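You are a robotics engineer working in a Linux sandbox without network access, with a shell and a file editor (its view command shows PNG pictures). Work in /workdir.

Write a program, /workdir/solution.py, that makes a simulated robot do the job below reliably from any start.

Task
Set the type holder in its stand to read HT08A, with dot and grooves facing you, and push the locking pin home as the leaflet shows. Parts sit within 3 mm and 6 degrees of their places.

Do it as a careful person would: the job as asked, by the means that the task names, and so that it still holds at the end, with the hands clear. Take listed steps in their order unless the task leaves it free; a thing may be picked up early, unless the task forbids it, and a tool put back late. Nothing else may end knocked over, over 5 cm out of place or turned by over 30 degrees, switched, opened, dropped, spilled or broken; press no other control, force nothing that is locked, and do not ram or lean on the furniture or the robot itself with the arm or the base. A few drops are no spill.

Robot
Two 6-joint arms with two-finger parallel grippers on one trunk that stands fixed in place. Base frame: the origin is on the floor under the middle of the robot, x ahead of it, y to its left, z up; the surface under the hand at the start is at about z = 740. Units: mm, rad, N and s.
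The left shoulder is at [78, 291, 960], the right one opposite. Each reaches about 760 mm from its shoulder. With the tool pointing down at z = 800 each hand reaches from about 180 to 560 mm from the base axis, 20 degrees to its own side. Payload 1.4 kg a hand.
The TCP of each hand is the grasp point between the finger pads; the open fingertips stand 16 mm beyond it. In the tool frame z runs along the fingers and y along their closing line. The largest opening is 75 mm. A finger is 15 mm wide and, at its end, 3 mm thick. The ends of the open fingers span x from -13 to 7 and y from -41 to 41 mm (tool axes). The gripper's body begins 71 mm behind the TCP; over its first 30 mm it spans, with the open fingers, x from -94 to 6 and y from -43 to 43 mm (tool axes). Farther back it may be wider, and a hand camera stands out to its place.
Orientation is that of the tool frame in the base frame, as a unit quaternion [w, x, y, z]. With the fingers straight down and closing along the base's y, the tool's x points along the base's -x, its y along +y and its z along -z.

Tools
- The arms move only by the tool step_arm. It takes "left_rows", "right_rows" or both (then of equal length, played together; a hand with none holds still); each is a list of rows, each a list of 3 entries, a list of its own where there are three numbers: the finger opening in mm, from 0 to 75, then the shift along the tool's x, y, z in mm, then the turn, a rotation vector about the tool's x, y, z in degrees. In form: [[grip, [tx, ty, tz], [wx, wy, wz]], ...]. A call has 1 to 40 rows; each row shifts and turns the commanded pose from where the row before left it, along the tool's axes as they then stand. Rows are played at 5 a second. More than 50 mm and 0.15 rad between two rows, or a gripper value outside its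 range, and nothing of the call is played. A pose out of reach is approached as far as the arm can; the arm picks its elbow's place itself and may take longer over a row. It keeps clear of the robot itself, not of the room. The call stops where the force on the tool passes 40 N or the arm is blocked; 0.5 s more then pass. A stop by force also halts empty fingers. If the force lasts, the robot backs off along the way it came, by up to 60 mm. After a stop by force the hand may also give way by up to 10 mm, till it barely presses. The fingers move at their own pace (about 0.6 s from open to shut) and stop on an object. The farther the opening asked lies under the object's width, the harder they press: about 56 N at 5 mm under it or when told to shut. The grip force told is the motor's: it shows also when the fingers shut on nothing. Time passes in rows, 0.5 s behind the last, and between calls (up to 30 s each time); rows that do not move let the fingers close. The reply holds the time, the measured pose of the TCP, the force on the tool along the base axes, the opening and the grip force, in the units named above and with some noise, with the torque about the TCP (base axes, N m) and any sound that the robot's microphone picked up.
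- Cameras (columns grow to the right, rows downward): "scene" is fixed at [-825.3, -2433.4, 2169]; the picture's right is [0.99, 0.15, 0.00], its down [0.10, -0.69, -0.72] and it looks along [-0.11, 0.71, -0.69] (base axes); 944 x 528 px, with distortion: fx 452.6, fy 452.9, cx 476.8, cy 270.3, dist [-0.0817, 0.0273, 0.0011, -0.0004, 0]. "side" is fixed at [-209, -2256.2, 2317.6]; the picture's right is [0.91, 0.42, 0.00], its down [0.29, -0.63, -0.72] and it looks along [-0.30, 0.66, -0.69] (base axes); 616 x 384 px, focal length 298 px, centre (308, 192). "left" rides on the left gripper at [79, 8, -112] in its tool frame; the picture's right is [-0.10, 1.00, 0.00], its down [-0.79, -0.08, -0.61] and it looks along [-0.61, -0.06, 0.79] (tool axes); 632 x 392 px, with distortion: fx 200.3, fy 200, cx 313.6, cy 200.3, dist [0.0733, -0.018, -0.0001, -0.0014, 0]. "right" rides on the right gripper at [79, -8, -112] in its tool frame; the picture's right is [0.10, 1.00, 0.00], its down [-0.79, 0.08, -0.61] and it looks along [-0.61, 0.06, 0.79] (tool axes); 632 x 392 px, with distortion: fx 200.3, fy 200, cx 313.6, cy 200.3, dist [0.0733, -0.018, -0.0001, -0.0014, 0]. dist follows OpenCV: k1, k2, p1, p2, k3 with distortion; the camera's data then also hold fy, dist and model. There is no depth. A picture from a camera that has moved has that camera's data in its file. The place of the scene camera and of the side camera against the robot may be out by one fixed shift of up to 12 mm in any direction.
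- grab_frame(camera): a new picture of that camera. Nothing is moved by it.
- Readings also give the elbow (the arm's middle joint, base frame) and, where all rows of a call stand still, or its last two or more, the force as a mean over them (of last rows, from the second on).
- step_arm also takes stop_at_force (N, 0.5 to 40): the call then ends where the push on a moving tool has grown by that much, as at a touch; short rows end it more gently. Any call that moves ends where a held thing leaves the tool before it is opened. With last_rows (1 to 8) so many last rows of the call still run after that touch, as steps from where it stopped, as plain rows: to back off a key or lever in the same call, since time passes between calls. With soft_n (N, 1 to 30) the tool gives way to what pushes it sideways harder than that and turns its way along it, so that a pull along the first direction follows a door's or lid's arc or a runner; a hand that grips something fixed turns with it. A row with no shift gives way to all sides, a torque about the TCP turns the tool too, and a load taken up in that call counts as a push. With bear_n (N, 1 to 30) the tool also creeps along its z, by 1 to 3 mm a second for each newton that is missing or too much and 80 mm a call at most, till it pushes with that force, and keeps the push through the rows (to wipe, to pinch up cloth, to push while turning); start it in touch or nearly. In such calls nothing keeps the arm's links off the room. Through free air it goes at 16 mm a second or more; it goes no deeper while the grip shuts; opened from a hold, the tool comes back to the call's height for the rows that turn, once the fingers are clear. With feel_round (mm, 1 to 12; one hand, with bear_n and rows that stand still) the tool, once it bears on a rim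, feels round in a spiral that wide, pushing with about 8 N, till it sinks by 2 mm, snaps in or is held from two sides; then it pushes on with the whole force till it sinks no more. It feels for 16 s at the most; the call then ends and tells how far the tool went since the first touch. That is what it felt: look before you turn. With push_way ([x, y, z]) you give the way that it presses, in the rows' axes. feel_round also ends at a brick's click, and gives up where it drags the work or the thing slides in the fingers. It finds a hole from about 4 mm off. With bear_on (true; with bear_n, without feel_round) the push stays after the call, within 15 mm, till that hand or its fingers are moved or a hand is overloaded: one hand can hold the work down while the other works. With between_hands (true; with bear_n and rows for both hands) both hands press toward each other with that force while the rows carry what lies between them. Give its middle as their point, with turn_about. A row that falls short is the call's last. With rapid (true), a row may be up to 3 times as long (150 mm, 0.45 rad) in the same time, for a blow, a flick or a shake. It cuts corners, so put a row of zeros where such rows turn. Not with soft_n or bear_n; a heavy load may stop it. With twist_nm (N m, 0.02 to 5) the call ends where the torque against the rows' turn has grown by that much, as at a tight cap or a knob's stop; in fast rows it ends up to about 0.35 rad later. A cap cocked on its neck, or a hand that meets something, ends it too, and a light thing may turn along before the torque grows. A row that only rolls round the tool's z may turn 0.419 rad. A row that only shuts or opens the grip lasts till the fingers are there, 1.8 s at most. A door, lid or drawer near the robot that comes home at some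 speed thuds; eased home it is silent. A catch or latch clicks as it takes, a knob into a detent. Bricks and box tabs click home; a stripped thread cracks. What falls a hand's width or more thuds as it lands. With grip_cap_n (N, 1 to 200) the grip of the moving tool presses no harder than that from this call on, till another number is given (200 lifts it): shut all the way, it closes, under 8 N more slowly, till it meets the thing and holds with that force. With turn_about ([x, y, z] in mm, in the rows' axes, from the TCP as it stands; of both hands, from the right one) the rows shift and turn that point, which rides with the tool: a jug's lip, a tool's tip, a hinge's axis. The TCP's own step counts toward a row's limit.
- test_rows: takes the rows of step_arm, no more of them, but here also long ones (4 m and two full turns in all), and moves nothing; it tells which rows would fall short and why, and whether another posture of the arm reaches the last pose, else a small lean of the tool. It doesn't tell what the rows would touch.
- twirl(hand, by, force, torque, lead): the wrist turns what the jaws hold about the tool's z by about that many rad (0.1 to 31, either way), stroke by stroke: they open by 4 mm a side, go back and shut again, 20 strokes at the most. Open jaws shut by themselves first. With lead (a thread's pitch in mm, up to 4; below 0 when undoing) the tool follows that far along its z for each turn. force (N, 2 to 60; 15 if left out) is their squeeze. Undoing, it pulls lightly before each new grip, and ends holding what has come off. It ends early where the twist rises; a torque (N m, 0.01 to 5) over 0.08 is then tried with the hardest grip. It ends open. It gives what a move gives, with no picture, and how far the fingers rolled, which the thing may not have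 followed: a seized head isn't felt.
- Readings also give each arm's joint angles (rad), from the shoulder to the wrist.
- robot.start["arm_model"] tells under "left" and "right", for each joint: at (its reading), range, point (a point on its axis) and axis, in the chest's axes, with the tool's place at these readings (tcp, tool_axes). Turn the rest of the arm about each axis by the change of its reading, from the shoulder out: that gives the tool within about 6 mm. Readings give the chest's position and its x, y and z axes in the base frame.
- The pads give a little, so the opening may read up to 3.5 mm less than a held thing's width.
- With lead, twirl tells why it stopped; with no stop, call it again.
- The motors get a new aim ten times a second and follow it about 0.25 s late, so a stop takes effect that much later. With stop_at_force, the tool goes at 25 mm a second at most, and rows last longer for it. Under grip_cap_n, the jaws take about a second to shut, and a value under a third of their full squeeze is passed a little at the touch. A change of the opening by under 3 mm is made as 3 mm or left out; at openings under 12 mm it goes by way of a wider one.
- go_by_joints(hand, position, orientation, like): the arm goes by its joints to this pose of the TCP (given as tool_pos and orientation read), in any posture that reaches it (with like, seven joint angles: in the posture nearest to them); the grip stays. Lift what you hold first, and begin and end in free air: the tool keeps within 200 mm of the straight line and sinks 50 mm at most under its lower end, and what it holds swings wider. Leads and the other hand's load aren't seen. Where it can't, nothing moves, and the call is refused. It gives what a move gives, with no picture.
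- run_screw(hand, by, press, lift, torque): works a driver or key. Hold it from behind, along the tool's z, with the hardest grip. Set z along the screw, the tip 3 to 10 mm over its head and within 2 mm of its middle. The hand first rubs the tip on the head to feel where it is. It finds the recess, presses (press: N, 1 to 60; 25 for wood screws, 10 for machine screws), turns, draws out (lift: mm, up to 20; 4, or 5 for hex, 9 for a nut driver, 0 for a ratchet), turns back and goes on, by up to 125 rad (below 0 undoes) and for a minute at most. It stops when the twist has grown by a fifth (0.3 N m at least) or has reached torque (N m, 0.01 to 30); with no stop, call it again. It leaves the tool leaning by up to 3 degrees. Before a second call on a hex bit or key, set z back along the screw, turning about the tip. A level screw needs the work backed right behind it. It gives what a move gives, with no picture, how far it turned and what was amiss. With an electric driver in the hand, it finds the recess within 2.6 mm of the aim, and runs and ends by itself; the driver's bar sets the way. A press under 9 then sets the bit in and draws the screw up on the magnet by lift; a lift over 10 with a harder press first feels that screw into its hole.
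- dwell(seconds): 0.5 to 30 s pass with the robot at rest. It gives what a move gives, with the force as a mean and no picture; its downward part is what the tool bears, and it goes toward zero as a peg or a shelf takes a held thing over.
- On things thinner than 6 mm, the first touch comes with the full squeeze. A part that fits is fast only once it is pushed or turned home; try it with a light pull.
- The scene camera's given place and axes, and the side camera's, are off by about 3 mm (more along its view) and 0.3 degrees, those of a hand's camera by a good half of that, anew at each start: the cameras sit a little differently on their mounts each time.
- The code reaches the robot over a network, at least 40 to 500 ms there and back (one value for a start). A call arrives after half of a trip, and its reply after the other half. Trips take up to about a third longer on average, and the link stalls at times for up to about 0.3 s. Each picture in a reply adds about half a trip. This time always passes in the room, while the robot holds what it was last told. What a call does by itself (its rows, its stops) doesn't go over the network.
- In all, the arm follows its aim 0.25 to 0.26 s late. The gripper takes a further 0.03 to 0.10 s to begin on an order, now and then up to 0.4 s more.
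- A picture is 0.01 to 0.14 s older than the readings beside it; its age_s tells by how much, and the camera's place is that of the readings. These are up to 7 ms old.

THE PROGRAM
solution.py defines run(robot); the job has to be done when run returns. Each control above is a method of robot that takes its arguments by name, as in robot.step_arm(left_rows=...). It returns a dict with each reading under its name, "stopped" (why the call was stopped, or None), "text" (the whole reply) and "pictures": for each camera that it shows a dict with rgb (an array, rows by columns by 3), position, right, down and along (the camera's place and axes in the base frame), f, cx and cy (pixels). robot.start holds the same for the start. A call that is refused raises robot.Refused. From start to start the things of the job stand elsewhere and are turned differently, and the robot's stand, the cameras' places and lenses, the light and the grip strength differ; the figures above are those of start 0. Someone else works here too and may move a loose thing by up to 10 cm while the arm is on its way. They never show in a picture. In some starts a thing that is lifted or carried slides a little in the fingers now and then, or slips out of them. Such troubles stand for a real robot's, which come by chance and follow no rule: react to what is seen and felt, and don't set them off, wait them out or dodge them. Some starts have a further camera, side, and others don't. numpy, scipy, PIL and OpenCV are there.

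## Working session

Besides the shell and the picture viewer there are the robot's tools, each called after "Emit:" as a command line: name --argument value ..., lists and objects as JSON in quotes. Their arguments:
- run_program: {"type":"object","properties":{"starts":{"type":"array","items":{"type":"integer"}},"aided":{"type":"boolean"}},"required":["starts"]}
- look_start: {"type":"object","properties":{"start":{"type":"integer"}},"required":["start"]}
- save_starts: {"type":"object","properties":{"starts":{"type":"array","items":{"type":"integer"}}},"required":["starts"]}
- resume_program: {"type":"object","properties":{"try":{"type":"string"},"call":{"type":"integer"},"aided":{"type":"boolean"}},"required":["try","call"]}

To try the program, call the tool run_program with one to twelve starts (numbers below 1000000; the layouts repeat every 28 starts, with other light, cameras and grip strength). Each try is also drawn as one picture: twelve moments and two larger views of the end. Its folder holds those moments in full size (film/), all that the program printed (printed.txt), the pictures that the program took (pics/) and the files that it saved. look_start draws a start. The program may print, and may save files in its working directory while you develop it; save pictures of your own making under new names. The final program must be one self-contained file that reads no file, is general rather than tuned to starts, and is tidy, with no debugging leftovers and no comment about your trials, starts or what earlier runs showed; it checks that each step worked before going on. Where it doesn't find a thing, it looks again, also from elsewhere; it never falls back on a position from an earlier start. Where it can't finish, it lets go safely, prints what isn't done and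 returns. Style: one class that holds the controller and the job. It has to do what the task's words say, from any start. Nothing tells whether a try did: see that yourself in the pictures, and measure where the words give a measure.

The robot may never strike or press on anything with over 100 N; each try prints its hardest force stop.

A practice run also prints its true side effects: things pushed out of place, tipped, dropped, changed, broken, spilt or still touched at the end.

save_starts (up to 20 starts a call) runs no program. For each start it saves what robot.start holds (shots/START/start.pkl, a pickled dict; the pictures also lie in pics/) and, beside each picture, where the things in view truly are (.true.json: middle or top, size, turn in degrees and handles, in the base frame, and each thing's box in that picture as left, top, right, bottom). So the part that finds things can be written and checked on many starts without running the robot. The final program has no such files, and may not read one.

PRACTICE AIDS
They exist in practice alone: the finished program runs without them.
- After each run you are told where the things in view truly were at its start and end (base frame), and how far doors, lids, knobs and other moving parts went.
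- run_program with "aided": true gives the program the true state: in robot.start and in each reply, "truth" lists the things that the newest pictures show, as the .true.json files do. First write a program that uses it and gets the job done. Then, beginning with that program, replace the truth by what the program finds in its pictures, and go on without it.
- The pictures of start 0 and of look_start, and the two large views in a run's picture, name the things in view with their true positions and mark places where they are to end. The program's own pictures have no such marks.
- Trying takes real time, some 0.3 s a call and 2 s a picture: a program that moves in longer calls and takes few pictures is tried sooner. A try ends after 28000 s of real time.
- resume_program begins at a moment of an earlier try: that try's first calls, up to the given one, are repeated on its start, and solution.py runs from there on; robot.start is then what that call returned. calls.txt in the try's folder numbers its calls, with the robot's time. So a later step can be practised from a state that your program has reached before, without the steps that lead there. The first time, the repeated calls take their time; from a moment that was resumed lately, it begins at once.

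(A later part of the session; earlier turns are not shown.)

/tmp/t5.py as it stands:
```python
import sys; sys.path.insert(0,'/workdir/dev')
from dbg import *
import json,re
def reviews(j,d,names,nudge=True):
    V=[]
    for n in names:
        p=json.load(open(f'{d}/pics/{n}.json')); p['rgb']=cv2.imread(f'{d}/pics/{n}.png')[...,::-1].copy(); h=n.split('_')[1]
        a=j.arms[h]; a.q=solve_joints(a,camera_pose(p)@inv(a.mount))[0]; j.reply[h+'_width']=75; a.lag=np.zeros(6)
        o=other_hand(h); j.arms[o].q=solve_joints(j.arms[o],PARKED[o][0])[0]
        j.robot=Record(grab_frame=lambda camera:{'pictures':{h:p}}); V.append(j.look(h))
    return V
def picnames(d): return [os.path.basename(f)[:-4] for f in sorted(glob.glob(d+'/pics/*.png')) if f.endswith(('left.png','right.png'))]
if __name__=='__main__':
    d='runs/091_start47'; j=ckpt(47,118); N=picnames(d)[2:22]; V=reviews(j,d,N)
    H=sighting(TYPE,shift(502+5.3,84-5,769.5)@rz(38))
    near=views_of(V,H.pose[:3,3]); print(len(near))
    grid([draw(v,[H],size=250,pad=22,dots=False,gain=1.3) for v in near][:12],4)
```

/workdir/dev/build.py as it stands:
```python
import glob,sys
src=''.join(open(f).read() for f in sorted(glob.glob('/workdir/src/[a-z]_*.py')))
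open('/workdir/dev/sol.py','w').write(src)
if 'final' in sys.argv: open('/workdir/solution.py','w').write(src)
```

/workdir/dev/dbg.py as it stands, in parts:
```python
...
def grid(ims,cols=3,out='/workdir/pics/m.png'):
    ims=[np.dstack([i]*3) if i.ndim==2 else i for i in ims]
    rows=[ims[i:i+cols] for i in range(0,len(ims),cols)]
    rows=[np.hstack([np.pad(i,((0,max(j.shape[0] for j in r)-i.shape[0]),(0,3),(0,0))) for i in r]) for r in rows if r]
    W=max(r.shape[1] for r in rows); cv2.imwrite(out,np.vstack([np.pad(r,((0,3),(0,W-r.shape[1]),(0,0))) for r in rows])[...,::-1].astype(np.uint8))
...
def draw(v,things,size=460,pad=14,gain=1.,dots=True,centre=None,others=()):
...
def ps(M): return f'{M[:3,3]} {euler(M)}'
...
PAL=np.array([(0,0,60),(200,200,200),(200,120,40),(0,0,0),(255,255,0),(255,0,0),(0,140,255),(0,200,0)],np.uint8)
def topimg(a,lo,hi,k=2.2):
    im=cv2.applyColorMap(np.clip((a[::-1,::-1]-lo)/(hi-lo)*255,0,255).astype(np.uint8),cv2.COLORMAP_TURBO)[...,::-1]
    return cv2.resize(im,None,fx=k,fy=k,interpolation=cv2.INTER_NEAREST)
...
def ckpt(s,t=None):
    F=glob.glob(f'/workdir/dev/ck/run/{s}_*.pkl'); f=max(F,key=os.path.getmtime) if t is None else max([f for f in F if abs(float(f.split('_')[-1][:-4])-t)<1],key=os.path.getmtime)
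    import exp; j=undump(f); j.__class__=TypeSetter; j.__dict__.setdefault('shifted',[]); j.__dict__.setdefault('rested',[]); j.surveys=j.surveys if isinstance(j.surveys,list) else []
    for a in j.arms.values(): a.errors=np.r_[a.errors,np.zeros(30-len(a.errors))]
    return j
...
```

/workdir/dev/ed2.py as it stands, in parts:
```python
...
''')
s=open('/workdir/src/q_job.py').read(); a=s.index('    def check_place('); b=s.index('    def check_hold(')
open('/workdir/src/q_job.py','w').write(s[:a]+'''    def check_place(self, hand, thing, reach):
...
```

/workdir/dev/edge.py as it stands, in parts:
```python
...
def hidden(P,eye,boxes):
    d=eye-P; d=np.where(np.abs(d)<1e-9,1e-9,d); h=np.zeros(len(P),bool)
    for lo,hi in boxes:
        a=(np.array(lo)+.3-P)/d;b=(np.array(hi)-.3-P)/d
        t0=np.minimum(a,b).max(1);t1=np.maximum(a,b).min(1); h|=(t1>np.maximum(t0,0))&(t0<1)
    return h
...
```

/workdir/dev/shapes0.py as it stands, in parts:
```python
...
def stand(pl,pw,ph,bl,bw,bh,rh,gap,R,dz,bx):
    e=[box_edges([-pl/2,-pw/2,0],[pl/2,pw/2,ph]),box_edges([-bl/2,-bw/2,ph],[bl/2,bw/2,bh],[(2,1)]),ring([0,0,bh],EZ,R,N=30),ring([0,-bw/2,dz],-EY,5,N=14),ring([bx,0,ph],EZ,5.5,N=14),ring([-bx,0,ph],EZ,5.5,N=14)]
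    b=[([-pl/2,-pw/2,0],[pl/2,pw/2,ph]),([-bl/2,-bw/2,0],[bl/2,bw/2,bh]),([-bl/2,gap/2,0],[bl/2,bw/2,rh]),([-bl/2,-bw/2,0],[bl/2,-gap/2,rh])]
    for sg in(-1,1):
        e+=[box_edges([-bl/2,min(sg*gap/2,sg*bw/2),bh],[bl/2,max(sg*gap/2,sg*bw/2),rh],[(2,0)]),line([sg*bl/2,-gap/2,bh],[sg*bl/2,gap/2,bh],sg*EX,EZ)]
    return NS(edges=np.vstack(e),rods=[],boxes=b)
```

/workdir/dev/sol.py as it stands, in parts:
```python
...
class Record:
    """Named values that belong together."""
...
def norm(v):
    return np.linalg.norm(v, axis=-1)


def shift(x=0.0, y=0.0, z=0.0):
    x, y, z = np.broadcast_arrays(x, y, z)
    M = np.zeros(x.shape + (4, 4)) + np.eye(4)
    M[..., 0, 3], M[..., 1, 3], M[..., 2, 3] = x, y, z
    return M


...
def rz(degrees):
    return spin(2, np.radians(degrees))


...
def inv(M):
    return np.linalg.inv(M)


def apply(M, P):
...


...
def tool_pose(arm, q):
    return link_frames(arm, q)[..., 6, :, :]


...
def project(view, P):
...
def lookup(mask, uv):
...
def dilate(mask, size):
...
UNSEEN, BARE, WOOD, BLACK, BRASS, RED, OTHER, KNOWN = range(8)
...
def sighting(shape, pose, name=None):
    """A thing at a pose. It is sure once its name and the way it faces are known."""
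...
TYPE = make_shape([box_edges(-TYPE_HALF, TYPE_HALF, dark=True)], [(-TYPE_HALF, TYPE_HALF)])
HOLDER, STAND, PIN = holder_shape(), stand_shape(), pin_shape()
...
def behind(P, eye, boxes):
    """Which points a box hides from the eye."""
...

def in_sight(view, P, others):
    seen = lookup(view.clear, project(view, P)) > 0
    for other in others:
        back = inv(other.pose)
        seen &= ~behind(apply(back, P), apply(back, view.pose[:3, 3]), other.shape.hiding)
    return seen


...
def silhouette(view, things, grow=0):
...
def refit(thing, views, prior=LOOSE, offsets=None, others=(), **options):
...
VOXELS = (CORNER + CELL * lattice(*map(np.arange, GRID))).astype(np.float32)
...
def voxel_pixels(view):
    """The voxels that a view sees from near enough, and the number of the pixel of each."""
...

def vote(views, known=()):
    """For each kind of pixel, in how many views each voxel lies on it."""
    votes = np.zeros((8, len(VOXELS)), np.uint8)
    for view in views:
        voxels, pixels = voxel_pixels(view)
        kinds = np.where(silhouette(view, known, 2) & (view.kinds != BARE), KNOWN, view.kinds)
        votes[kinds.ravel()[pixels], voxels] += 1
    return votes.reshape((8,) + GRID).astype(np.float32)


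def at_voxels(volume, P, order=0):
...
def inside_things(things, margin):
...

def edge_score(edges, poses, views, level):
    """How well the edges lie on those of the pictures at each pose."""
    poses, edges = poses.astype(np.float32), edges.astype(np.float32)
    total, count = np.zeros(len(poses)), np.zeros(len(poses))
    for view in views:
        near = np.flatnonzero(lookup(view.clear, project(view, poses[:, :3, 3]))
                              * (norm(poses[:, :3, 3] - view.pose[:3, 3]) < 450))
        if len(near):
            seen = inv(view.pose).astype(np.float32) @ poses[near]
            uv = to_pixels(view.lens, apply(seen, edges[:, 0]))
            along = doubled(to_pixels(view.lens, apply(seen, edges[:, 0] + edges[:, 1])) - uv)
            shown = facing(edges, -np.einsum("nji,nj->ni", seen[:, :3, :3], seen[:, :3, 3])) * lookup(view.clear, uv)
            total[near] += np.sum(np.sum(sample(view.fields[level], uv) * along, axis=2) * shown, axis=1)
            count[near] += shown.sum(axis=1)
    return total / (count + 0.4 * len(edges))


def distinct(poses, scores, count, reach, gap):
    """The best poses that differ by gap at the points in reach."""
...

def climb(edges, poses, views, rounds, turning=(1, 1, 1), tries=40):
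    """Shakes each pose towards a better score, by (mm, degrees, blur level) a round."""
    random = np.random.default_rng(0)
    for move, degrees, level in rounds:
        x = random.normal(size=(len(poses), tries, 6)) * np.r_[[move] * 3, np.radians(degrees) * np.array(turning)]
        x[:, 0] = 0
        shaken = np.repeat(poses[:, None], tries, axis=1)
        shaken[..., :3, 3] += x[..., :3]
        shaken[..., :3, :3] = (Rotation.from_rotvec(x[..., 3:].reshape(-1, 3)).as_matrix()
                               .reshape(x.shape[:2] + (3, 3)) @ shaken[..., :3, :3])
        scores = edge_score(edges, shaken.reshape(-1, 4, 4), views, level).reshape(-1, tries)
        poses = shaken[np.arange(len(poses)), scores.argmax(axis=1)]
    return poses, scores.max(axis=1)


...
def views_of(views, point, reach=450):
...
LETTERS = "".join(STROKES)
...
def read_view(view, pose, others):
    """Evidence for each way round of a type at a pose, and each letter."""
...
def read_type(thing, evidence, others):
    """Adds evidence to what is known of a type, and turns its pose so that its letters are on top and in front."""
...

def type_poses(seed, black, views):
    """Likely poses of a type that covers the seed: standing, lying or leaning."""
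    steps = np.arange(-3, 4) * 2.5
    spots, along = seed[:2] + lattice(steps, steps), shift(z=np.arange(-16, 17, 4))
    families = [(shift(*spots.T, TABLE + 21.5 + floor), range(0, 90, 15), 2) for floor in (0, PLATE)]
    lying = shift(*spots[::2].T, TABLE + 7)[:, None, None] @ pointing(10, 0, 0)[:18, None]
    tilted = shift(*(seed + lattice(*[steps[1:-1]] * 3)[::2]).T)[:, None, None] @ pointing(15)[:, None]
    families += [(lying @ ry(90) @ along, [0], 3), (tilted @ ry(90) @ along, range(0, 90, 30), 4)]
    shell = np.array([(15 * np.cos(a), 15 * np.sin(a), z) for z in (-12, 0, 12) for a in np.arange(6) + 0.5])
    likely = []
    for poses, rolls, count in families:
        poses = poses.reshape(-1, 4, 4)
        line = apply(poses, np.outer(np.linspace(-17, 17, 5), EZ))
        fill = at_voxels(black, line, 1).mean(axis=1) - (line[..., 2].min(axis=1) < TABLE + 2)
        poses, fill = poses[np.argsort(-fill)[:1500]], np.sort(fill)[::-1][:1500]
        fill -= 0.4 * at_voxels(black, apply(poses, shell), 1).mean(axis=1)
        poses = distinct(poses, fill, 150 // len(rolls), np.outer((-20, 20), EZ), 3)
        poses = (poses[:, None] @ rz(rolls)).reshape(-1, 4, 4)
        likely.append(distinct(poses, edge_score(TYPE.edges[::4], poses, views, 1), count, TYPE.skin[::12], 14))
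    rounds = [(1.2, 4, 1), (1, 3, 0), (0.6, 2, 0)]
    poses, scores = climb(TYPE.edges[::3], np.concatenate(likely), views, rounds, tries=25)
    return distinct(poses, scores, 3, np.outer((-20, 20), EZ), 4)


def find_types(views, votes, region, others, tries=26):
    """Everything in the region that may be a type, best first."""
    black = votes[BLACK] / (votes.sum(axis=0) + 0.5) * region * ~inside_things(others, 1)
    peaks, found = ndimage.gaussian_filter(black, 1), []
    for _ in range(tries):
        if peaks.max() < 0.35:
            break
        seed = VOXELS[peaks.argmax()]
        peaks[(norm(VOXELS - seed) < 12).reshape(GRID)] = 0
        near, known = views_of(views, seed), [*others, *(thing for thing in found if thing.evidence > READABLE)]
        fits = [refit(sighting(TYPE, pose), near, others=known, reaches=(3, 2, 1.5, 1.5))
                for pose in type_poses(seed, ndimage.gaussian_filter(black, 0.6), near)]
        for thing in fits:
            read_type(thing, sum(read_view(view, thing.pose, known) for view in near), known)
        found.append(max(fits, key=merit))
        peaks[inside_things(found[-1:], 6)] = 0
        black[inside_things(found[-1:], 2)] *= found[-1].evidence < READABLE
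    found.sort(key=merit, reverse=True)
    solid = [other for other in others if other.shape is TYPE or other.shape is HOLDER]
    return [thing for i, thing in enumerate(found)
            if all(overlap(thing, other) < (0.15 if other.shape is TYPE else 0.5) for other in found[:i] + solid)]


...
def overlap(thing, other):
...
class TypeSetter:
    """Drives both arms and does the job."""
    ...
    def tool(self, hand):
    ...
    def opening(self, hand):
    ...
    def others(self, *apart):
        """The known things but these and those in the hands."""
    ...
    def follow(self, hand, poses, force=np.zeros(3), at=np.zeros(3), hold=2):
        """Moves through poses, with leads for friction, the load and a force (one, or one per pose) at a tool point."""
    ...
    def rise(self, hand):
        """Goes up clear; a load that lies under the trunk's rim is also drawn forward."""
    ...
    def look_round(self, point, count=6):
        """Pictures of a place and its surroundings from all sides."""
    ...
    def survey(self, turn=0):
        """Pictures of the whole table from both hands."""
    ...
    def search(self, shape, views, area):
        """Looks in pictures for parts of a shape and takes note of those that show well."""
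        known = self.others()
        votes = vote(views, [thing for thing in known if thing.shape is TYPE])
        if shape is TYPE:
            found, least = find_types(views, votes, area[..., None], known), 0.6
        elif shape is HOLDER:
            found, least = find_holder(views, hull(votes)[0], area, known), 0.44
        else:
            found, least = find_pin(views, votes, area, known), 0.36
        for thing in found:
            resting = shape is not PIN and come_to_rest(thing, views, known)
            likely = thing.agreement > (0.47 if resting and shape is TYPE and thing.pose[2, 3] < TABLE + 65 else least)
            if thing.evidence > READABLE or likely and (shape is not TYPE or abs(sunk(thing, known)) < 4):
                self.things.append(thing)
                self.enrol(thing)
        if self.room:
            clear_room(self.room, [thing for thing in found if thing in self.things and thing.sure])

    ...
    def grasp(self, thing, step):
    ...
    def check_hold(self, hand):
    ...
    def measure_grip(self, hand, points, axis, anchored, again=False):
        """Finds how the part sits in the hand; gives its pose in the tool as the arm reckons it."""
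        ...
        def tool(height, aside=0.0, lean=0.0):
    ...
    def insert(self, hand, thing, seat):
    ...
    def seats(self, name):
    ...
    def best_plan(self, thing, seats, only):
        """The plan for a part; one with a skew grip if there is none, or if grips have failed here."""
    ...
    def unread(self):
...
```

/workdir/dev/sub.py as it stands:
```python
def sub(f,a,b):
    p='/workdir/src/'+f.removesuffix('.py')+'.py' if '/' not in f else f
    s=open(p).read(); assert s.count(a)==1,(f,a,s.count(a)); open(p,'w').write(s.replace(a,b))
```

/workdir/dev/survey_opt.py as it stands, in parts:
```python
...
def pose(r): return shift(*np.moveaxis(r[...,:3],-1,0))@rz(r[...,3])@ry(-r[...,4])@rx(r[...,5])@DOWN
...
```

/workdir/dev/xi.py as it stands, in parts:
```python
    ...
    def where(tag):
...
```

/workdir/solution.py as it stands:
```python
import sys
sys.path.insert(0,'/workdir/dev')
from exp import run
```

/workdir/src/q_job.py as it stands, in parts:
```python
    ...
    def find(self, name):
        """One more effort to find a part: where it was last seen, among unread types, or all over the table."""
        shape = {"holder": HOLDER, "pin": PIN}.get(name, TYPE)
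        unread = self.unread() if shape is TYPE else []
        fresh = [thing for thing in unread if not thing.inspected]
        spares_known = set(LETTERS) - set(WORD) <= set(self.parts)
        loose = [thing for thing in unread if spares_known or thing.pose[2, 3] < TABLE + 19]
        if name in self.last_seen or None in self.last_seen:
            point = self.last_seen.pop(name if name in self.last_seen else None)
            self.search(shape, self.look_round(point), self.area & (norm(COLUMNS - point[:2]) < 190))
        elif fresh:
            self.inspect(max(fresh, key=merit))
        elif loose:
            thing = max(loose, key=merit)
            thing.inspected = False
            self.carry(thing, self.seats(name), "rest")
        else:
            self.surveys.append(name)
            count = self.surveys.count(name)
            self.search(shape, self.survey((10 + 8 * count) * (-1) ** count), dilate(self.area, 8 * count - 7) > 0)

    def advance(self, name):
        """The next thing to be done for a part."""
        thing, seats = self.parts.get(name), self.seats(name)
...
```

```bash
cd /workdir; cat > /tmp/t8.py <<'EOF'
import sys; sys.path.insert(0,'/workdir/dev'); sys.path.insert(0,'/tmp')
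from t5 import *
d='runs/091_start47'; j=ckpt(47,118); N=picnames(d)[2:22]; V=reviews(j,d,N)
H=sighting(TYPE,shift(502+5.3,84-5,769.5)@rz(38)); c=H.pose[:3,3]
known=[t for t in j.things if t.shape is not TYPE]
print([ (t.name,t.pose[:3,3]) for t in known])
votes=vote(V)
line=c+np.outer(np.arange(-16,21,6),EZ)
for k in range(8): print(k,at_voxels(votes[k],line,1))
black = votes[BLACK] / (votes.sum(axis=0) + 0.5) * j.area[...,None] * ~inside_things(known, 1)
print(at_voxels(ndimage.gaussian_filter(black,1),line,1))
cand=np.flatnonzero((votes[BLACK]>=2).ravel()); print(len(cand))
t0=time.time()
P=VOXELS[cand]; b=np.zeros(len(P)); n=np.zeros(len(P))
for v in V:
    s=in_sight(v,P,known)&(norm(P-v.pose[:3,3])<520); n+=s; b+=s&(lookup(v.kinds,project(v,P))==BLACK)
print(time.time()-t0)
B=np.zeros(len(VOXELS)); B[cand]=b/(n+1); B=B.reshape(GRID)*j.area[...,None] * ~inside_things(known, 1)
print(at_voxels(ndimage.gaussian_filter(B,1),line,1))
near=views_of(V,c)
ims=[]
for v in near[:8]:
    w=Record(**v.__dict__); w.rgb=PAL[v.kinds]; ims+=[draw(w,[H],size=160,pad=22,dots=False)]
grid(ims,4)
grid([cv2.imread('pics/m.png')[...,::-1],np.hstack([topimg(ndimage.gaussian_filter(X,1).max(2)[20:130,40:180],0,.8,3) for X in (black,B)])],1)
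EOF
python3 /tmp/t8.py
```

```text
[(None, array([475.34,  94.98, 740.34])), (None, array([345.91, 146.59, 738.42])), ('holder', array([564.68,  88.48, 806.16])), (None, array([507.69, 244.38, 739.08])), ('pin', array([429.42, -52.75, 746.26]))]
0 [0. 0. 0. 0. 0. 0. 0.]
1 [0. 0. 0. 0. 0. 0. 0.]
2 [0. 0. 0. 0. 0. 0. 0.]
3 [6.96 5.74 4.71 4.7  4.1  4.46 1.76]
4 [0. 0. 0. 0. 0. 0. 0.]
5 [0. 0. 0. 0. 0. 0. 0.]
6 [6.04 7.14 7.38 7.3  7.68 7.01 9.09]
7 [0. 0. 0. 0. 0. 0. 0.]
[0.41 0.42 0.39 0.38 0.38 0.35 0.27]
89102
1.6728646755218506
[0.71 0.76 0.72 0.66 0.58 0.46 0.27]
```

View /workdir/pics/m.png

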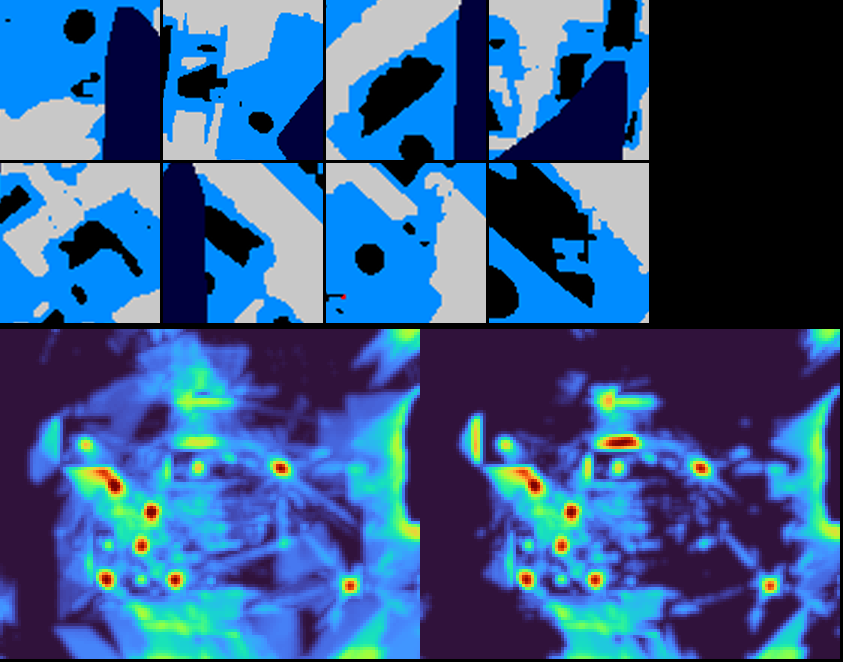

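```bash
cd /workdir; cat > /tmp/t8.py <<'EOF'
import sys; sys.path.insert(0,'/workdir/dev'); sys.path.insert(0,'/tmp')
from t5 import *
import sol
d='runs/091_start47'; j=ckpt(47,118); N=picnames(d)[2:22]; V=reviews(j,d,N)
H=sighting(TYPE,shift(502+5.3,84-5,769.5)@rz(38)); c=H.pose[:3,3]
known=[t for t in j.things if t.shape is not TYPE]
near=views_of(V,c)
refit(H,near,others=known,reaches=(3,2,1.5,1.5)); read_type(H,sum(read_view(v,H.pose,known) for v in near),known); print('truth fit',H.agreement,H.name,H.evidence,ps(H.pose), edge_score(TYPE.edges[::4],H.pose[None],near,1))
votes=vote(V)
tp=sol.type_poses
def logged(seed,black,views):
    P=tp(seed,black,views); 
    if norm(seed-c)<45: print('seed',seed,at_voxels(black,seed[None]),[ps(p) for p in P],edge_score(TYPE.edges[::4],P,views,1))
    else: print(seed,end=' ')
    return P
sol.type_poses=logged
t0=time.time(); F=find_types(V,votes,j.area[...,None],known); print(time.time()-t0)
for t in F: 
    if norm(t.pose[:3,3]-c)<50: print(t.name,round(t.evidence),round(t.agreement,2),ps(t.pose))
EOF
python3 /tmp/t8.py
```

```text
truth fit 0.5777557597704255 H 93.22630232452339 [507.02  78.94 770.66] [ 0.19 -0.46 36.51] [0.1]
[448. 204. 750.] [412. 156. 754.] [324. 216. 766.] [324. 124. 766.] [472. -16. 750.] [368. 168. 766.] [ 316. -108.  750.] [468. 220. 762.] [460. 216. 770.] [456. 216. 758.] [504. 244. 786.] seed [472.  92. 794.] [0.7] ['[465.25 100.37 800.62] [  38.49   49.06 -160.74]', '[467.57  84.18 795.91] [ 56.18  33.8  -56.5 ]', '[467.63  91.62 798.58] [  -2.96   60.58 -157.24]'] [0.15 0.15 0.1 ]
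[ 668. -188.  822.] [ 388. -196.  742.] [ 664. -192.  810.] seed [508. 100. 766.] [0.49] ['[504.96  94.79 760.37] [ 71.59  31.49 175.03]', '[504.75  97.21 759.46] [ 77.72  29.54 178.49]', '[503.59  95.34 746.93] [  97.25   81.45 -173.54]'] [0.14 0.13 0.11]
[400. 156. 762.] [456. 228. 778.] [560.  88. 814.] [ 508. -172.  778.] [436. 208. 770.] [ 316. -220.  778.] [400. 156. 774.] [ 680. -188.  822.] [ 216. -136.  822.] [460. 240. 770.] 10.051069021224976
H 0 0.35 [504.88  96.11 759.65] [ 74.04  28.39 177.52]
```

```bash
cd /workdir; nproc; free -g | head -2; df -h /workdir | tail -1; for d in runs/0[6-9]*; do [ -f $d/log.txt ] && grep -m1 stock $d/log.txt | awk -v d=$d '{n=0; s=""; for(i=4;i<=NF;i++){ if($i=="unread"){u=$(i+1);break}; if($i ~ /:/){n++; if($i ~ /\?/) s=s" "$i}}; print substr(d,6), n, u, s}'; done | awk '{printf "%s; ", $0} END{print ""}'; grep -n "def lookup" -A8 src/*.py; grep -n "def stand_shape" -A22 src/d_shape.py
```

```text
2
               total        used        free      shared  buff/cache   available
Mem:               3           0           3           0           0           3
/dev/vda        252G   20G   62G  25% /
060_start14 9 1  8:0.76?; 060_start6 9 1 ; 060_start7 10 0  0:0.81?; 060_start8 9 1  0:0.70?; 061_start14 9 1 ; 061_start6 9 1 ; 061_start7 10 0  0:0.79?; 061_start8 9 1  0:0.71?; 062_start1 10 0 ; 062_start2 10 1  0:0.78?; 062_start5 10 0 ; 062_start9 10 0 ; 064_start2 10 0  0:0.78?; 064_start5 10 0 ; 064_start7 10 0  0:0.78?; 064_start9 10 0 ; 067_start10 10 0 ; 067_start12 10 0  0:0.82?; 067_start13 10 0 ; 067_start7 10 0  0:0.78?; 071_start17 10 0  H:0.79?; 071_start18 9 0  0:0.73?; 071_start19 10 0  H:0.52?; 071_start20 9 1  0:0.72?; 072_start21 9 0  0:0.77?; 072_start22 10 0 ; 072_start23 10 0  H:0.80?; 072_start24 10 0 ;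 078_start1 10 0 ; 078_start13 10 0 ; 078_start23 10 0  H:0.82?; 078_start7 10 0  0:0.80?; 079_start11 10 0  0:0.64?; 079_start25 10 0  0:0.78?; 079_start26 10 0 ; 079_start27 10 0 ; 081_start21 10 0  0:0.77?; 081_start35 10 0  0:0.79?; 081_start49 10 0  0:0.80?; 081_start55 10 0 ; 082_start28 10 0  0:0.73? H:0.74?; 082_start30 10 0  0:0.77?; 082_start31 10 0 ; 082_start32 10 0 ; 086_start33 10 0 ; 086_start34 9 1 ; 086_start36 9 1  0:0.65?; 086_start37 10 0 ; 089_start38 10 0 ; 089_start39 10 0  0:0.69?; 089_start40 10 0  0:0.82?; 089_start41 10 0 ; 090_start42 9 1 ; 090_start43 10 0 ; 090_start44 10 0  0:0.73?; 090_start45 10 0  H:0.80?; 091_start29 10 0 ; 091_start46 9 0  0:0.66?; 091_start47 9 0 ; 091_start48 10 0  0:0.59?; 
src/b_cam.py:45:def lookup(mask, uv):
src/b_cam.py-46-    return sample(mask, uv, cv2.INTER_NEAREST)
src/b_cam.py-47-
src/b_cam.py-48-
src/b_cam.py-49-def blur(image, sigma):
src/b_cam.py-50-    return cv2.GaussianBlur(np.asarray(image, np.float32), (0, 0), sigma)
src/b_cam.py-51-
src/b_cam.py-52-
src/b_cam.py-53-def erode(mask, size):
79:def stand_shape():
80-    plate, body = ((-61.5, -36.5, 0), (61.5, 36.5, PLATE)), ((-34, -21.5, PLATE), (34, 21.5, SEAT))
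81-    rails = [((-34, y, SEAT), (34, y + 7.5, RAILS)) for y in (-21.5, 14)]
82-    edges = [box_edges(*plate, [(2, 0)], gap=5), box_edges(*body, [(2, 1)], gap=4),
83-             ring(SEAT * EZ, EZ, 9.55, dark=True), ring([0, -21.5, 35.3], -EY, 5)]
84-    edges += [box_edges(*rail, [(2, 0)], gap=5) for rail in rails]
85-    for side in (-1, 1):
86-        edges += [edge([34 * side, -14, SEAT], [34 * side, 14, SEAT], side * EX, EZ, gap=4),
87-                  ring([50 * side, 0, PLATE + 1], EZ, 5.5)]
88-    bolts = [((x - 6, -6, PLATE), (x + 6, 6, PLATE + 5)) for x in (-50, 50)]
89-    return make_shape(edges, [plate, body, *rails, *bolts], hiding=4)
90-
91-
92-def pin_shape():
93-    head = ((0, -7, -7), (PIN_HEAD, 7, 7))
94-    return make_shape([ring(0 * EX, -EX, 7, rim=True, dark=True), ring(PIN_HEAD * EX, EX, 7, rim=True, dark=True)],
95-                      [((0, -5, -5), (PIN_HEAD, 5, 5)), head, ((-PIN_SHAFT, -2.5, -2.5), (0, 2.5, 2.5))],
96-                      [((-84, 0, 0), (-1, 0, 0), 1.9, -1), ((0, 0, 0), (PIN_HEAD, 0, 0), 7.0, 1)], hiding=1)
97-
98-
99-TYPE = make_shape([box_edges(-TYPE_HALF, TYPE_HALF, dark=True)], [(-TYPE_HALF, TYPE_HALF)])
100-HOLDER, STAND, PIN = holder_shape(), stand_shape(), pin_shape()
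101-TYPE_BLOCK, HOLDER_BLOCK = block_shape(176, 84, 16), block_shape(68, 68, 38)
```

```bash
cd /workdir; mkdir -p /tmp/old; cp dev/sol.py /tmp/old/sol.py; cp -r src /tmp/old/; python3 - <<'EOF'
import sys; sys.path.insert(0,'dev')
from sub import sub
sub('src/e_room.py','''def vote(views, known=()):
    """For each kind of pixel, in how many views each voxel lies on it."""
    votes = np.zeros((8, len(VOXELS)), np.uint8)
    for view in views:
        voxels, pixels = voxel_pixels(view)
        kinds = np.where(silhouette(view, known, 2) & (view.kinds != BARE), KNOWN, view.kinds)
        votes[kinds.ravel()[pixels], voxels] += 1
''','''def vote(views, known=(), screens=()):
    """For each kind of pixel, in how many views each voxel lies on it and isn't behind one of the screens."""
    votes = np.zeros((8, len(VOXELS)), np.uint8)
    for view in views:
        voxels, pixels = voxel_pixels(view)
        shown = silhouette(view, screens).ravel()[pixels] == 0
        shown[~shown] = ~hidden(view, VOXELS[voxels[~shown]], screens)
        kinds = np.where(silhouette(view, known, 2) & (view.kinds != BARE), KNOWN, view.kinds)
        votes[kinds.ravel()[pixels[shown]], voxels[shown]] += 1
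''')
sub('src/d_shape.py','''def in_sight(view, P, others):
    seen = lookup(view.clear, project(view, P)) > 0
    for other in others:
        back = inv(other.pose)
        seen &= ~behind(apply(back, P), apply(back, view.pose[:3, 3]), other.shape.hiding)
    return seen
''','''def hidden(view, P, things):
    covered = np.zeros(P.shape[:-1], bool)
    for thing in things:
        back = inv(thing.pose)
        covered.ravel()[behind(apply(back, P.reshape(-1, 3)), apply(back, view.pose[:3, 3]), thing.shape.hiding)] = True
    return covered


def in_sight(view, P, others):
    return (lookup(view.clear, project(view, P)) > 0) & ~hidden(view, P, others)
''')
sub('src/e_room.py','def edge_score(edges, poses, views, level):','def edge_score(edges, poses, views, level, others=()):')
sub('src/e_room.py','''            total[near] += np.sum(np.sum(sample''','''            if others:
                shown *= ~hidden(view, apply(poses[near], edges[:, 0]), others)
            total[near] += np.sum(np.sum(sample''')
sub('src/e_room.py','def climb(edges, poses, views, rounds, turning=(1, 1, 1), tries=40):','def climb(edges, poses, views, rounds, turning=(1, 1, 1), tries=40, others=()):')
sub('src/e_room.py','views, level).reshape(-1, tries)','views, level, others).reshape(-1, tries)')
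sub('src/f_read.py','def type_poses(seed, black, views):','def type_poses(seed, black, views, others):')
sub('src/f_read.py','''    likely = []
''','''    likely, others = [], [other for other in others if norm(other.pose[:3, 3] - seed) < other.shape.radius + 30]
''')
sub('src/f_read.py','''        likely.append(distinct(poses, edge_score(TYPE.edges[::4], poses, views, 1), count, TYPE.skin[::12], 14))
''','''        scores = edge_score(TYPE.edges[::4], poses, views, 1, others)
        likely.append(distinct(poses, scores, count, TYPE.skin[::12], 14))
''')
sub('src/f_read.py','views, rounds, tries=25)','views, rounds, tries=25, others=others)')
sub('src/f_read.py','ndimage.gaussian_filter(black, 0.6), near)]','ndimage.gaussian_filter(black, 0.6), near, known)]')
sub('src/n_find.py','''        votes = vote(views, [thing for thing in known if thing.shape is TYPE])
''','''        votes = vote(views, [thing for thing in known if thing.shape is TYPE], known if shape is TYPE else ())
''')
EOF
python3 dev/build.py; cat > dev/bench_types.py <<'EOF'
import sys; old='old' in sys.argv
sys.path.insert(0,'/workdir/dev'); sys.path.insert(0,'/tmp')
if old:
    sys.path.insert(0,'/tmp/old'); import sol
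from t5 import *
runs=[a for a in sys.argv[1:] if a!='old']
for r in runs:
    d=glob.glob(f'/workdir/runs/{r}')[0]; s=int(d.split('start')[-1]); t=float(re.search(r't(\d+)\] == CK',open(d+'/log.txt').read()).group(1))
    n=int(re.search(r'\[(\d+) t\d+\] stock',open(d+'/log.txt').read()).group(1))
    j=ckpt(s,t); j.surveys=[]; V=reviews(j,d,picnames(d)[2:2+min(20,n//3)])
    j.things=[t for t in j.things if t.shape is not TYPE]; j.parts={k:t for k,t in j.parts.items() if t.shape is not TYPE}; j.room=None
    t0=time.time(); j.search(TYPE,V,j.area)
    print(r,round(time.time()-t0),'missing',set(LETTERS)-set(j.parts) or '','unsure',[k for k,t in j.parts.items() if not t.sure],'weak',[(k,round(t.agreement,2)) for k,t in j.parts.items() if t.agreement<.6 and len(k)==1],'unread',[(t.pose[:3,3].round().tolist(),round(t.agreement,2)) for t in j.unread()],flush=True)
EOF
R="091_start47 071_start19 060_start14 060_start6 060_start8 071_start18 071_start20 072_start21 086_start34 086_start36 090_start42 091_start46 091_start48"
(python3 dev/bench_types.py old $R > /tmp/b_old.txt 2>&1 &) ; python3 dev/bench_types.py $R > /tmp/b_new.txt 2>&1; cat /tmp/b_old.txt; echo; cat /tmp/b_new.txt
```

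```text
091_start47 14 missing {'H'} unsure [] weak [] unread []
071_start19 14 missing  unsure ['H'] weak [('H', np.float64(0.53))] unread []
Traceback (most recent call last):
  File "/workdir/dev/bench_types.py", line 10, in <module>
    j=ckpt(s,t); j.surveys=[]; V=reviews(j,d,picnames(d)[2:2+min(20,n//3)])
  File "/workdir/dev/dbg.py", line 101, in ckpt
    F=glob.glob(f'/workdir/dev/ck/run/{s}_*.pkl'); f=max(F,key=os.path.getmtime) if t is None else max([f for f in F if abs(float(f.split('_')[-1][:-4])-t)<1],key=os.path.getmtime)
                                                                                                   ~~~^^^^^^^^^^^^^^^^^^^^^^^^^^^^^^^^^^^^^^^^^^^^^^^^^^^^^^^^^^^^^^^^^^^^^^^^^^^^^^
ValueError: max() iterable argument is empty

091_start47 17 missing  unsure ['H'] weak [('H', np.float64(0.57))] unread []
071_start19 17 missing  unsure ['H'] weak [('H', np.float64(0.52))] unread []
Traceback (most recent call last):
  File "/workdir/dev/bench_types.py", line 10, in <module>
    j=ckpt(s,t); j.surveys=[]; V=reviews(j,d,picnames(d)[2:2+min(20,n//3)])
  File "/workdir/dev/dbg.py", line 101, in ckpt
    F=glob.glob(f'/workdir/dev/ck/run/{s}_*.pkl'); f=max(F,key=os.path.getmtime) if t is None else max([f for f in F if abs(float(f.split('_')[-1][:-4])-t)<1],key=os.path.getmtime)
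                                                                                                   ~~~^^^^^^^^^^^^^^^^^^^^^^^^^^^^^^^^^^^^^^^^^^^^^^^^^^^^^^^^^^^^^^^^^^^^^^^^^^^^^^
ValueError: max() iterable argument is empty
```

```bash
cd /workdir; python3 - <<'EOF'
import sys; sys.path.insert(0,'dev')
from sub import sub
sub('dev/bench_types.py',"    j=ckpt(s,t); j.surveys=[];","    try: j=ckpt(s,t)\n    except Exception: continue\n    j.surveys=[];")
EOF
R="071_start18 071_start20 072_start21 086_start34 086_start36 090_start42 091_start46 091_start48 079_start11 078_start7 082_start28 089_start39 089_start41 090_start45"
(python3 dev/bench_types.py old $R > /tmp/b_old.txt 2>&1 &) ; python3 dev/bench_types.py $R > /tmp/b_new.txt 2>&1; cat /tmp/b_old.txt | sed 's/np.float64//g'; echo; cat /tmp/b_new.txt| sed 's/np.float64//g'
```

```text
071_start18 11 missing  unsure ['0'] weak [] unread []
071_start20 15 missing {'M'} unsure ['0'] weak [] unread [([331.0, 185.0, 762.0], (0.72))]
072_start21 12 missing  unsure ['0'] weak [('A', (0.6)), ('H', (0.56))] unread []
086_start34 11 missing {'A'} unsure [] weak [] unread [([436.0, 145.0, 746.0], (0.78))]
086_start36 11 missing {'8'} unsure ['0'] weak [] unread [([587.0, 165.0, 747.0], (0.75))]
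090_start42 11 missing {'0'} unsure [] weak [('A', (0.56))] unread [([463.0, -36.0, 746.0], (0.79))]
091_start46 8 missing  unsure ['0'] weak [('8', (0.58))] unread []
091_start48 12 missing  unsure ['0'] weak [] unread []
079_start11 12 missing  unsure ['0'] weak [] unread []
078_start7 14 missing  unsure ['0'] weak [] unread []
082_start28 14 missing  unsure ['0', 'H'] weak [] unread []
089_start39 12 missing  unsure ['0'] weak [] unread []
089_start41 13 missing  unsure [] weak [] unread []
090_start45 12 missing  unsure ['H'] weak [] unread []

071_start18 15 missing  unsure ['0'] weak [] unread [([486.0, 136.0, 749.0], (0.61))]
071_start20 19 missing {'M'} unsure ['0'] weak [] unread [([331.0, 185.0, 762.0], (0.72))]
072_start21 12 missing  unsure ['0'] weak [('A', (0.6)), ('H', (0.57))] unread []
086_start34 12 missing {'A'} unsure [] weak [] unread [([436.0, 145.0, 746.0], (0.78))]
086_start36 14 missing {'8'} unsure ['0'] weak [] unread [([587.0, 165.0, 747.0], (0.75))]
090_start42 14 missing {'0'} unsure [] weak [('A', (0.56))] unread [([463.0, -36.0, 746.0], (0.79))]
091_start46 11 missing  unsure ['0'] weak [('8', (0.58))] unread []
091_start48 17 missing  unsure ['0'] weak [] unread []
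079_start11 13 missing  unsure ['0'] weak [] unread []
078_start7 16 missing  unsure ['0'] weak [] unread []
082_start28 14 missing  unsure ['0', 'H'] weak [] unread []
089_start39 12 missing  unsure ['0'] weak [] unread []
089_start41 12 missing  unsure [] weak [] unread []
090_start45 12 missing  unsure ['H'] weak [] unread []
```

```bash
cd /workdir; python3 - <<'EOF'
import sys; sys.path.insert(0,'dev')
from sub import sub
sub('src/f_read.py','''    solid = [other for other in others if other.shape is TYPE or other.shape is HOLDER]
    return [thing for i, thing in enumerate(found)
            if all(overlap(thing, other) < (0.15 if other.shape is TYPE else 0.5) for other in found[:i] + solid)]
''','''    solid = [other for other in others if other.shape in (TYPE, HOLDER, STAND)]
    return [thing for i, thing in enumerate(found)
            if all(overlap(thing, other) < (0.5 if other.shape is HOLDER else 0.15) for other in found[:i] + solid)]
''')
EOF
grep -n "class Record" -A6 src/a_geom.py; python3 dev/build.py; cat > /tmp/t8.py <<'EOF'
import sys; sys.path.insert(0,'/workdir/dev'); sys.path.insert(0,'/tmp')
from t5 import *
import sol
d='runs/091_start47'; N=picnames(d); print(len(N))
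N=[n for n in N if int(n[:3])>0]
hands=''.join(n[4] for n in N); starts=[m for m in re.finditer('r{6,}l{6,}',hands)]; print(hands)
c=np.array([507,79,770.])
for m in starts[1:]:
    j=ckpt(47,276); V=reviews(j,d,N[m.start():m.end()]); t0=time.time()
    known=j.others(); votes=vote(V,[t for t in known if t.shape is TYPE],known)
    F=find_types(V,votes,j.area[...,None],known)
    print(len(V),round(time.time()-t0),[(t.name,round(t.evidence),round(float(t.agreement),2),ps(t.pose)) for t in F if norm(t.pose[:3,3]-c)<50 or t.agreement>.5],flush=True)
EOF
python3 /tmp/t8.py; python3 dev/bench_types.py 071_start18
```

```text
19:class Record:
20-    """Named values that belong together."""
21-
22-    def __init__(self, **values):
23-        vars(self).update(values)
24-
25-
112
rrrrrrrrrllllllllllllllrlllrlrllrrrrrrllllllllllrrrrrrrlllllllllrrrrrrllllllllrrrrrlllllllrrrrllllllrrrrllllll
16 9 [('H', 51, 0.57, '[507.65  79.9  768.5 ] [ 1.83 -0.42 34.39]'), ('H', 0, 0.66, '[478.26 234.13 750.08] [-97.53  79.87  -8.49]')]
16 10 [('H', 13, 0.71, '[507.04  79.1  769.26] [ 0.24  1.02 36.16]'), ('H', 0, 0.62, '[502.44 246.22 760.01] [-174.86   20.23   -5.94]')]
14 7 [('H', 15, 0.62, '[507.35  78.76 769.08] [  -1.7    -0.19 -140.37]'), ('H', 0, 0.53, '[463.42 134.85 771.29] [ -0.35  -0.24 -10.51]')]
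071_start18 9 missing  unsure ['0'] weak [] unread []
```

```bash
cd /workdir; python3 - <<'EOF'
import sys; sys.path.insert(0,'dev')
from sub import sub
sub('src/q_job.py','''            self.search(shape, self.survey((10 + 8 * count) * (-1) ** count), dilate(self.area, 8 * count - 7) > 0)
''','''            self.search(shape, self.survey((10 + 8 * count) * (-1) ** count), dilate(self.area, 8 * count - 7) > 0)
            if name not in self.parts and count % 2:
                self.search(shape, self.look_round(self.stand.pose[:3, 3]), self.area)
''')
sub('src/q_job.py','among unread types, or all over the table."""','among unread types, or all over the table."""')
EOF
python3 dev/build.py; ./L 48 | grep -n -B9 -A3 '!!' | cut -c1-170 | sed -E 's/^[0-9]+[-:]//' | head -70
```

```text
runs/091_start48
[62 t128] stock holder:0.48 pin:0.59 T:0.69 V:0.78 A:0.74 X:0.76 8:0.65 H:0.72 0:0.59? M:0.62 unread 0 stand [467.03 114.34 739.63] [  0.28   0.08 -88.36]
[62 t128] == CK holder
[62 t128] plan 0 left c7.9 o30 [ 3.  0. 18.] x[-1.   0.  -0.2] z[ 0.2  0.  -1. ] rest [360.  360.  761.5] [0. 0. 0.]
[64 t157]   place [-1.9 -1.1 -0.3 0.0 0.0 -0.3] a0.66 n50 [-0.6 -0.5 -0.1 -0.1 -0.1 0.4]
[66 t160]   place [-2.4 -1.0 -0.8 0.1 0.1 -0.2] a0.65 n48 [-0.2 -0.2 -0.0 -0.1 -0.0 0.4]
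[73 t176] PLAY [375.03 350.13 815.5 ] [-179.92   12.9   177.83] stopped in row 5 (left hand): the held thing left the tool; the commanded pose is now the measured one [
[73 t176] !! the left arm stopped short: stopped in row 5 (left hand): the held thing left the tool; the commanded pose is now the measured one
[76 t182] == CK holder
[76 t182] plan holder left c26.6 o43 [-28.    6.  -13.5] x[-0.6 -0.8 -0. ] z[ 0.8 -0.6 -0. ] rest [420. 380. 787.] [-180.   90.    0.]
[77 t184]   !! renew True [0.3 0.0 0.3 0.0 -0.1 -0.0]
[79 t190]   place [0.0 0.0 0.0 0.0 0.0 0.0] a0.64 n117 [0.1 -1.4 0.0 0.1 1.0 -0.5]
[81 t193]   place [0.0 0.0 0.0 0.0 0.0 0.0] a0.70 n117 [0.7 0.2 0.5 -0.1 0.5 0.5]
[96 t224]   grip w26.8 a0.38 anch 0.00 0.00 slip [-0.6 0.1 -2.5 -1.1 6.2 -0.6] corr [-1.4 0.3 -0.2 0.3 -0.1 0.3]
--
[350 t772]   grip w13.0 a0.40 anch 0.40 0.50 slip [0.4 -0.3 -0.7 -1.1 2.3 -0.4] corr [0.7 0.5 -2.1 0.4 -0.7 0.2]
[353 t775]   grip w13.0 a0.34 anch 0.42 0.49 slip [-0.0 -0.1 0.1 0.2 0.0 0.1] corr [0.7 0.9 -2.4 0.0 -0.8 0.1]
[361 t796]   lead True [-3.4 2.8 -2.8]4 [0.5 0.0 -5.4]-0 [2.0 -0.2 -7.1]-2 [1.4 -1.1 -14.3]1 [-0.2 -2.1 -19.9]10
[370 t813]   seat a0.49 [0.4, 0.49] [0.3 0.3 0.9 0.4 1.2 0.9] 
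[370 t813] == CK pin
[370 t813] plan pin right c10.4 o30 [12.   -1.37  3.76] x[ 0.9  0.1 -0.3] z[-0.3  0.3 -0.9] low [0.0 0.0 0.0]
[372 t820]   place [-1.0 -0.3 -0.0 0.1 -0.1 0.1] a0.56 n129 [-0.5 0.3 -0.1 -0.0 -0.0 -0.1]
[374 t823]   place [-0.8 -0.6 0.4 -0.0 -0.0 0.1] a0.59 n128 [0.7 0.4 -0.2 0.0 0.0 0.0]
[377 t830] PLAY [ 371.1  -112.51  749.17] [-163.93   16.16  -82.06] stopped in row 1 (right hand): the force on the tool passed its limit at 40 N (the readings are fro
[377 t830] !! the right arm stopped short: stopped in row 1 (right hand): the force on the tool passed its limit at 40 N (the readings are from after the stop); the co
[380 t836] == CK pin
[380 t836] plan pin right c12.7 o30 [12.   -1.37  3.76] x[ 0.9  0.1 -0.3] z[-0.3  0.3 -0.9] low [0.0 0.0 0.0]
[381 t839]   !! renew True [0.3 0.3 -0.4 0.1 -0.1 0.0]
[383 t841]   place [-0.6 -0.3 0.2 0.0 0.0 -0.0] a0.52 n129 [-2.2 4.1 -0.0 -0.0 -0.0 1.1]
[385 t844]   place [-0.3 -1.3 0.4 -0.0 0.0 -0.0] a0.56 n128 [0.3 2.2 -0.1 -0.0 -0.0 0.2]
[393 t857] PLAY [ 372.7  -100.96  751.35] [-162.21   16.49  -79.01] stopped in row 1 (right hand): the force on the tool passed its limit at 41 N (the readings are fro
[393 t857] !! the right arm stopped short: stopped in row 1 (right hand): the force on the tool passed its limit at 41 N (the readings are from after the stop); the co
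[396 t863] == CK pin
[396 t863] plan pin right c16.1 o45 SKEW[-22. -14.   2.] [12. -0.  0.] x[ 1.   0.1 -0.2] z[-0.2  0.3 -0.9] low [0.0 0.0 0.0]
[397 t870]   !! renew True [-0.8 1.3 0.1 0.7 -0.9 0.3]
[399 t873]   place [-0.7 -0.2 0.2 0.1 0.2 0.1] a0.53 n130 [-2.0 7.4 0.0 0.0 0.0 0.9]
[401 t876]   place [-0.4 -0.3 0.5 -0.1 0.1 -0.1] a0.61 n129 [-0.0 0.4 -0.1 -0.0 -0.0 -0.1]
[414 t903]   grip w12.4 a0.46 anch 0.25 0.53 0.59 slip [-1.0 0.4 0.9 0.0 -2.8 0.1] corr [0.3 0.9 -0.6 0.0 -0.3 0.1]
```

```bash
cd /workdir; python3 - <<'EOF'
import glob,re
for d in sorted(glob.glob('/workdir/runs/0[6-9]*')):
    try: L=open(d+'/log.txt').read().split('\n')
    except: continue
    if int(d[14:17])<64: continue
    for i,l in enumerate(L):
        if '!! the' in l and ('passed its limit' in l or 'blocked' in l):
            p=[x for x in L[:i] if ' plan ' in x][-1]; prev=[x for x in L[:i] if 'PLAY' not in x][-1]
            print(d[14:],l.split(']')[0],re.search(r'row \d+',l).group(0),re.findall(r'at (\d+) N',l),p.split('] ',1)[1][:90],'|',prev.split('] ',1)[1][:12])
EOF
sed -n '374,378p' runs/091_start48/calls.txt | cut -c1-200
```

```text
065_start7 [796 t1707 row 2 ['41'] plan pin right c11.4 o30 [12. -0.  0.] x[ 0.9  0.2 -0.5] z[-0.5  0.3 -0.8] low [0.0 0.0 0. |   place m40 
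065_start7 [798 t1712 row 3 ['43'] plan pin right c11.5 oinf [12. -0.  0.] x[ 0.9  0.2 -0.5] z[-0.5  0.3 -0.8] low [0.0 0.0 0 | plan pin rig
065_start7 [800 t1716 row 2 ['40'] plan pin right c21.5 oinf [12. -0.  0.] x[ 0.9  0.2 -0.5] z[-0.5  0.3 -0.8] low [0.0 0.0 0 | plan pin rig
065_start7 [802 t1720 row 2 ['47'] plan pin right c35.5 oinf [12. -0.  0.] x[ 0.9  0.2 -0.5] z[-0.5  0.3 -0.8] low [0.0 0.0 0 | plan pin rig
065_start7 [804 t1725 row 3 ['40'] plan pin right c53.5 oinf [12. -0.  0.] x[ 0.9  0.2 -0.5] z[-0.5  0.3 -0.8] low [0.0 0.0 0 | plan pin rig
065_start7 [806 t1730 row 2 ['44'] plan pin right c75.5 oinf [12. -0.  0.] x[ 0.9  0.2 -0.5] z[-0.5  0.3 -0.8] low [0.0 0.0 0 | plan pin rig
065_start7 [808 t1734 row 3 ['44'] plan pin right c101.5 oinf [12. -0.  0.] x[ 0.9  0.2 -0.5] z[-0.5  0.3 -0.8] low [0.0 0.0  | plan pin rig
065_start7 [810 t1739 row 2 ['43'] plan pin right c131.5 oinf [12. -0.  0.] x[ 0.9  0.2 -0.5] z[-0.5  0.3 -0.8] low [0.0 0.0  | plan pin rig
065_start7 [812 t1743 row 2 ['41'] plan pin right c165.5 oinf [12. -0.  0.] x[ 0.9  0.2 -0.5] z[-0.5  0.3 -0.8] low [0.0 0.0  | plan pin rig
065_start7 [814 t1748 row 2 ['40'] plan pin right c203.5 oinf [12. -0.  0.] x[ 0.9  0.2 -0.5] z[-0.5  0.3 -0.8] low [0.0 0.0  | plan pin rig
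065_start7 [816 t1752 row 3 ['40'] plan pin right c245.5 oinf [12. -0.  0.] x[ 0.9  0.2 -0.5] z[-0.5  0.3 -0.8] low [0.0 0.0  | plan pin rig
065_start7 [818 t1757 row 3 ['40'] plan pin right c291.5 oinf [12. -0.  0.] x[ 0.9  0.2 -0.5] z[-0.5  0.3 -0.8] low [0.0 0.0  | plan pin rig
065_start7 [849 t1826 row 3 ['40'] plan pin right c13.0 o44 SKEW20 [12.   -1.37  3.76] x[ 1.   0.1 -0.2] z[-0.2  0.3 -0.9] lo |   place m77 
065_start7 [851 t1831 row 3 ['40'] plan pin right c6.2 oinf [12.   -1.37  3.76] x[ 1.   0.1 -0.2] z[-0.2  0.3 -0.9] low [0.0  | plan pin rig
065_start7 [853 t1836 row 6 ['40'] plan pin right c12.2 oinf [12.   -1.37  3.76] x[ 1.   0.1 -0.2] z[-0.2  0.3 -0.9] low [0.0 | plan pin rig
065_start7 [855 t1841 row 5 ['40'] plan pin right c22.2 oinf [12.   -1.37  3.76] x[ 1.   0.1 -0.2] z[-0.2  0.3 -0.9] low [0.0 | plan pin rig
065_start7 [857 t1846 row 6 ['40'] plan pin right c36.2 oinf [12.   -1.37  3.76] x[ 1.   0.1 -0.2] z[-0.2  0.3 -0.9] low [0.0 | plan pin rig
065_start7 [859 t1851 row 6 ['40'] plan pin right c54.2 oinf [12.   -1.37  3.76] x[ 1.   0.1 -0.2] z[-0.2  0.3 -0.9] low [0.0 | plan pin rig
065_start7 [861 t1856 row 6 ['40'] plan pin right c76.2 oinf [12.   -1.37  3.76] x[ 1.   0.1 -0.2] z[-0.2  0.3 -0.9] low [0.0 | plan pin rig
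065_start7 [863 t1861 row 6 ['40'] plan pin right c102.2 oinf [12.   -1.37  3.76] x[ 1.   0.1 -0.2] z[-0.2  0.3 -0.9] low [0. | plan pin rig
065_start7 [865 t1866 row 6 ['40'] plan pin right c132.2 oinf [12.   -1.37  3.76] x[ 1.   0.1 -0.2] z[-0.2  0.3 -0.9] low [0. | plan pin rig
065_start7 [867 t1871 row 6 ['40'] plan pin right c166.2 oinf [12.   -1.37  3.76] x[ 1.   0.1 -0.2] z[-0.2  0.3 -0.9] low [0. | plan pin rig
072_start24 [406 t885 row 1 ['40'] plan pin right c8.4 o30 [12. -0.  2.] x[ 0.9 -0.  -0.5] z[-0.5  0.  -0.9] low [0.0 0.0 0.0 |   place m28 
091_start48 [377 t830 row 1 ['40'] plan pin right c10.4 o30 [12.   -1.37  3.76] x[ 0.9  0.1 -0.3] z[-0.3  0.3 -0.9] low [0.0  |   place [-0.
091_start48 [393 t857 row 1 ['41'] plan pin right c12.7 o30 [12.   -1.37  3.76] x[ 0.9  0.1 -0.3] z[-0.3  0.3 -0.9] low [0.0  |   place [-0.
374 823.8 s grab_frame
375 826.5 s step_arm
376 828.6 s step_arm
377 830.1 s step_arm
378 831.5 s step_arm
```

```bash
cd /workdir; cat > dev/todo.py <<'EOF'
import types
def set_grip(s,hand,opening):
    if opening==0:
        s.say('before',f1(s.tool(hand)[:3,3]),s.reply[hand+'_ft_force'],'goal',f1(tool_pose(s.arms[hand],s.arms[hand].goal)[:3,3]))
        s.follow(hand,[s.tool(hand)])
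        s.say('eased',f1(s.tool(hand)[:3,3]),s.reply[hand+'_ft_force'])
    try: TypeSetter.set_grip(s,hand,opening)
    finally: s.say('after',f1(s.tool(hand)[:3,3]),s.reply[hand+'_ft_force'],s.opening(hand))
X.set_grip=set_grip
T=j.parts['pin']; step=j.best_plan(T,j.seats('pin'),None); j.grasp(T,step); j.rise(step.hand); j.check_hold(step.hand); j.measure_grip(step.hand,[T.pose[:3,3]],EZ,False)
EOF
```

```text
(no output)
```

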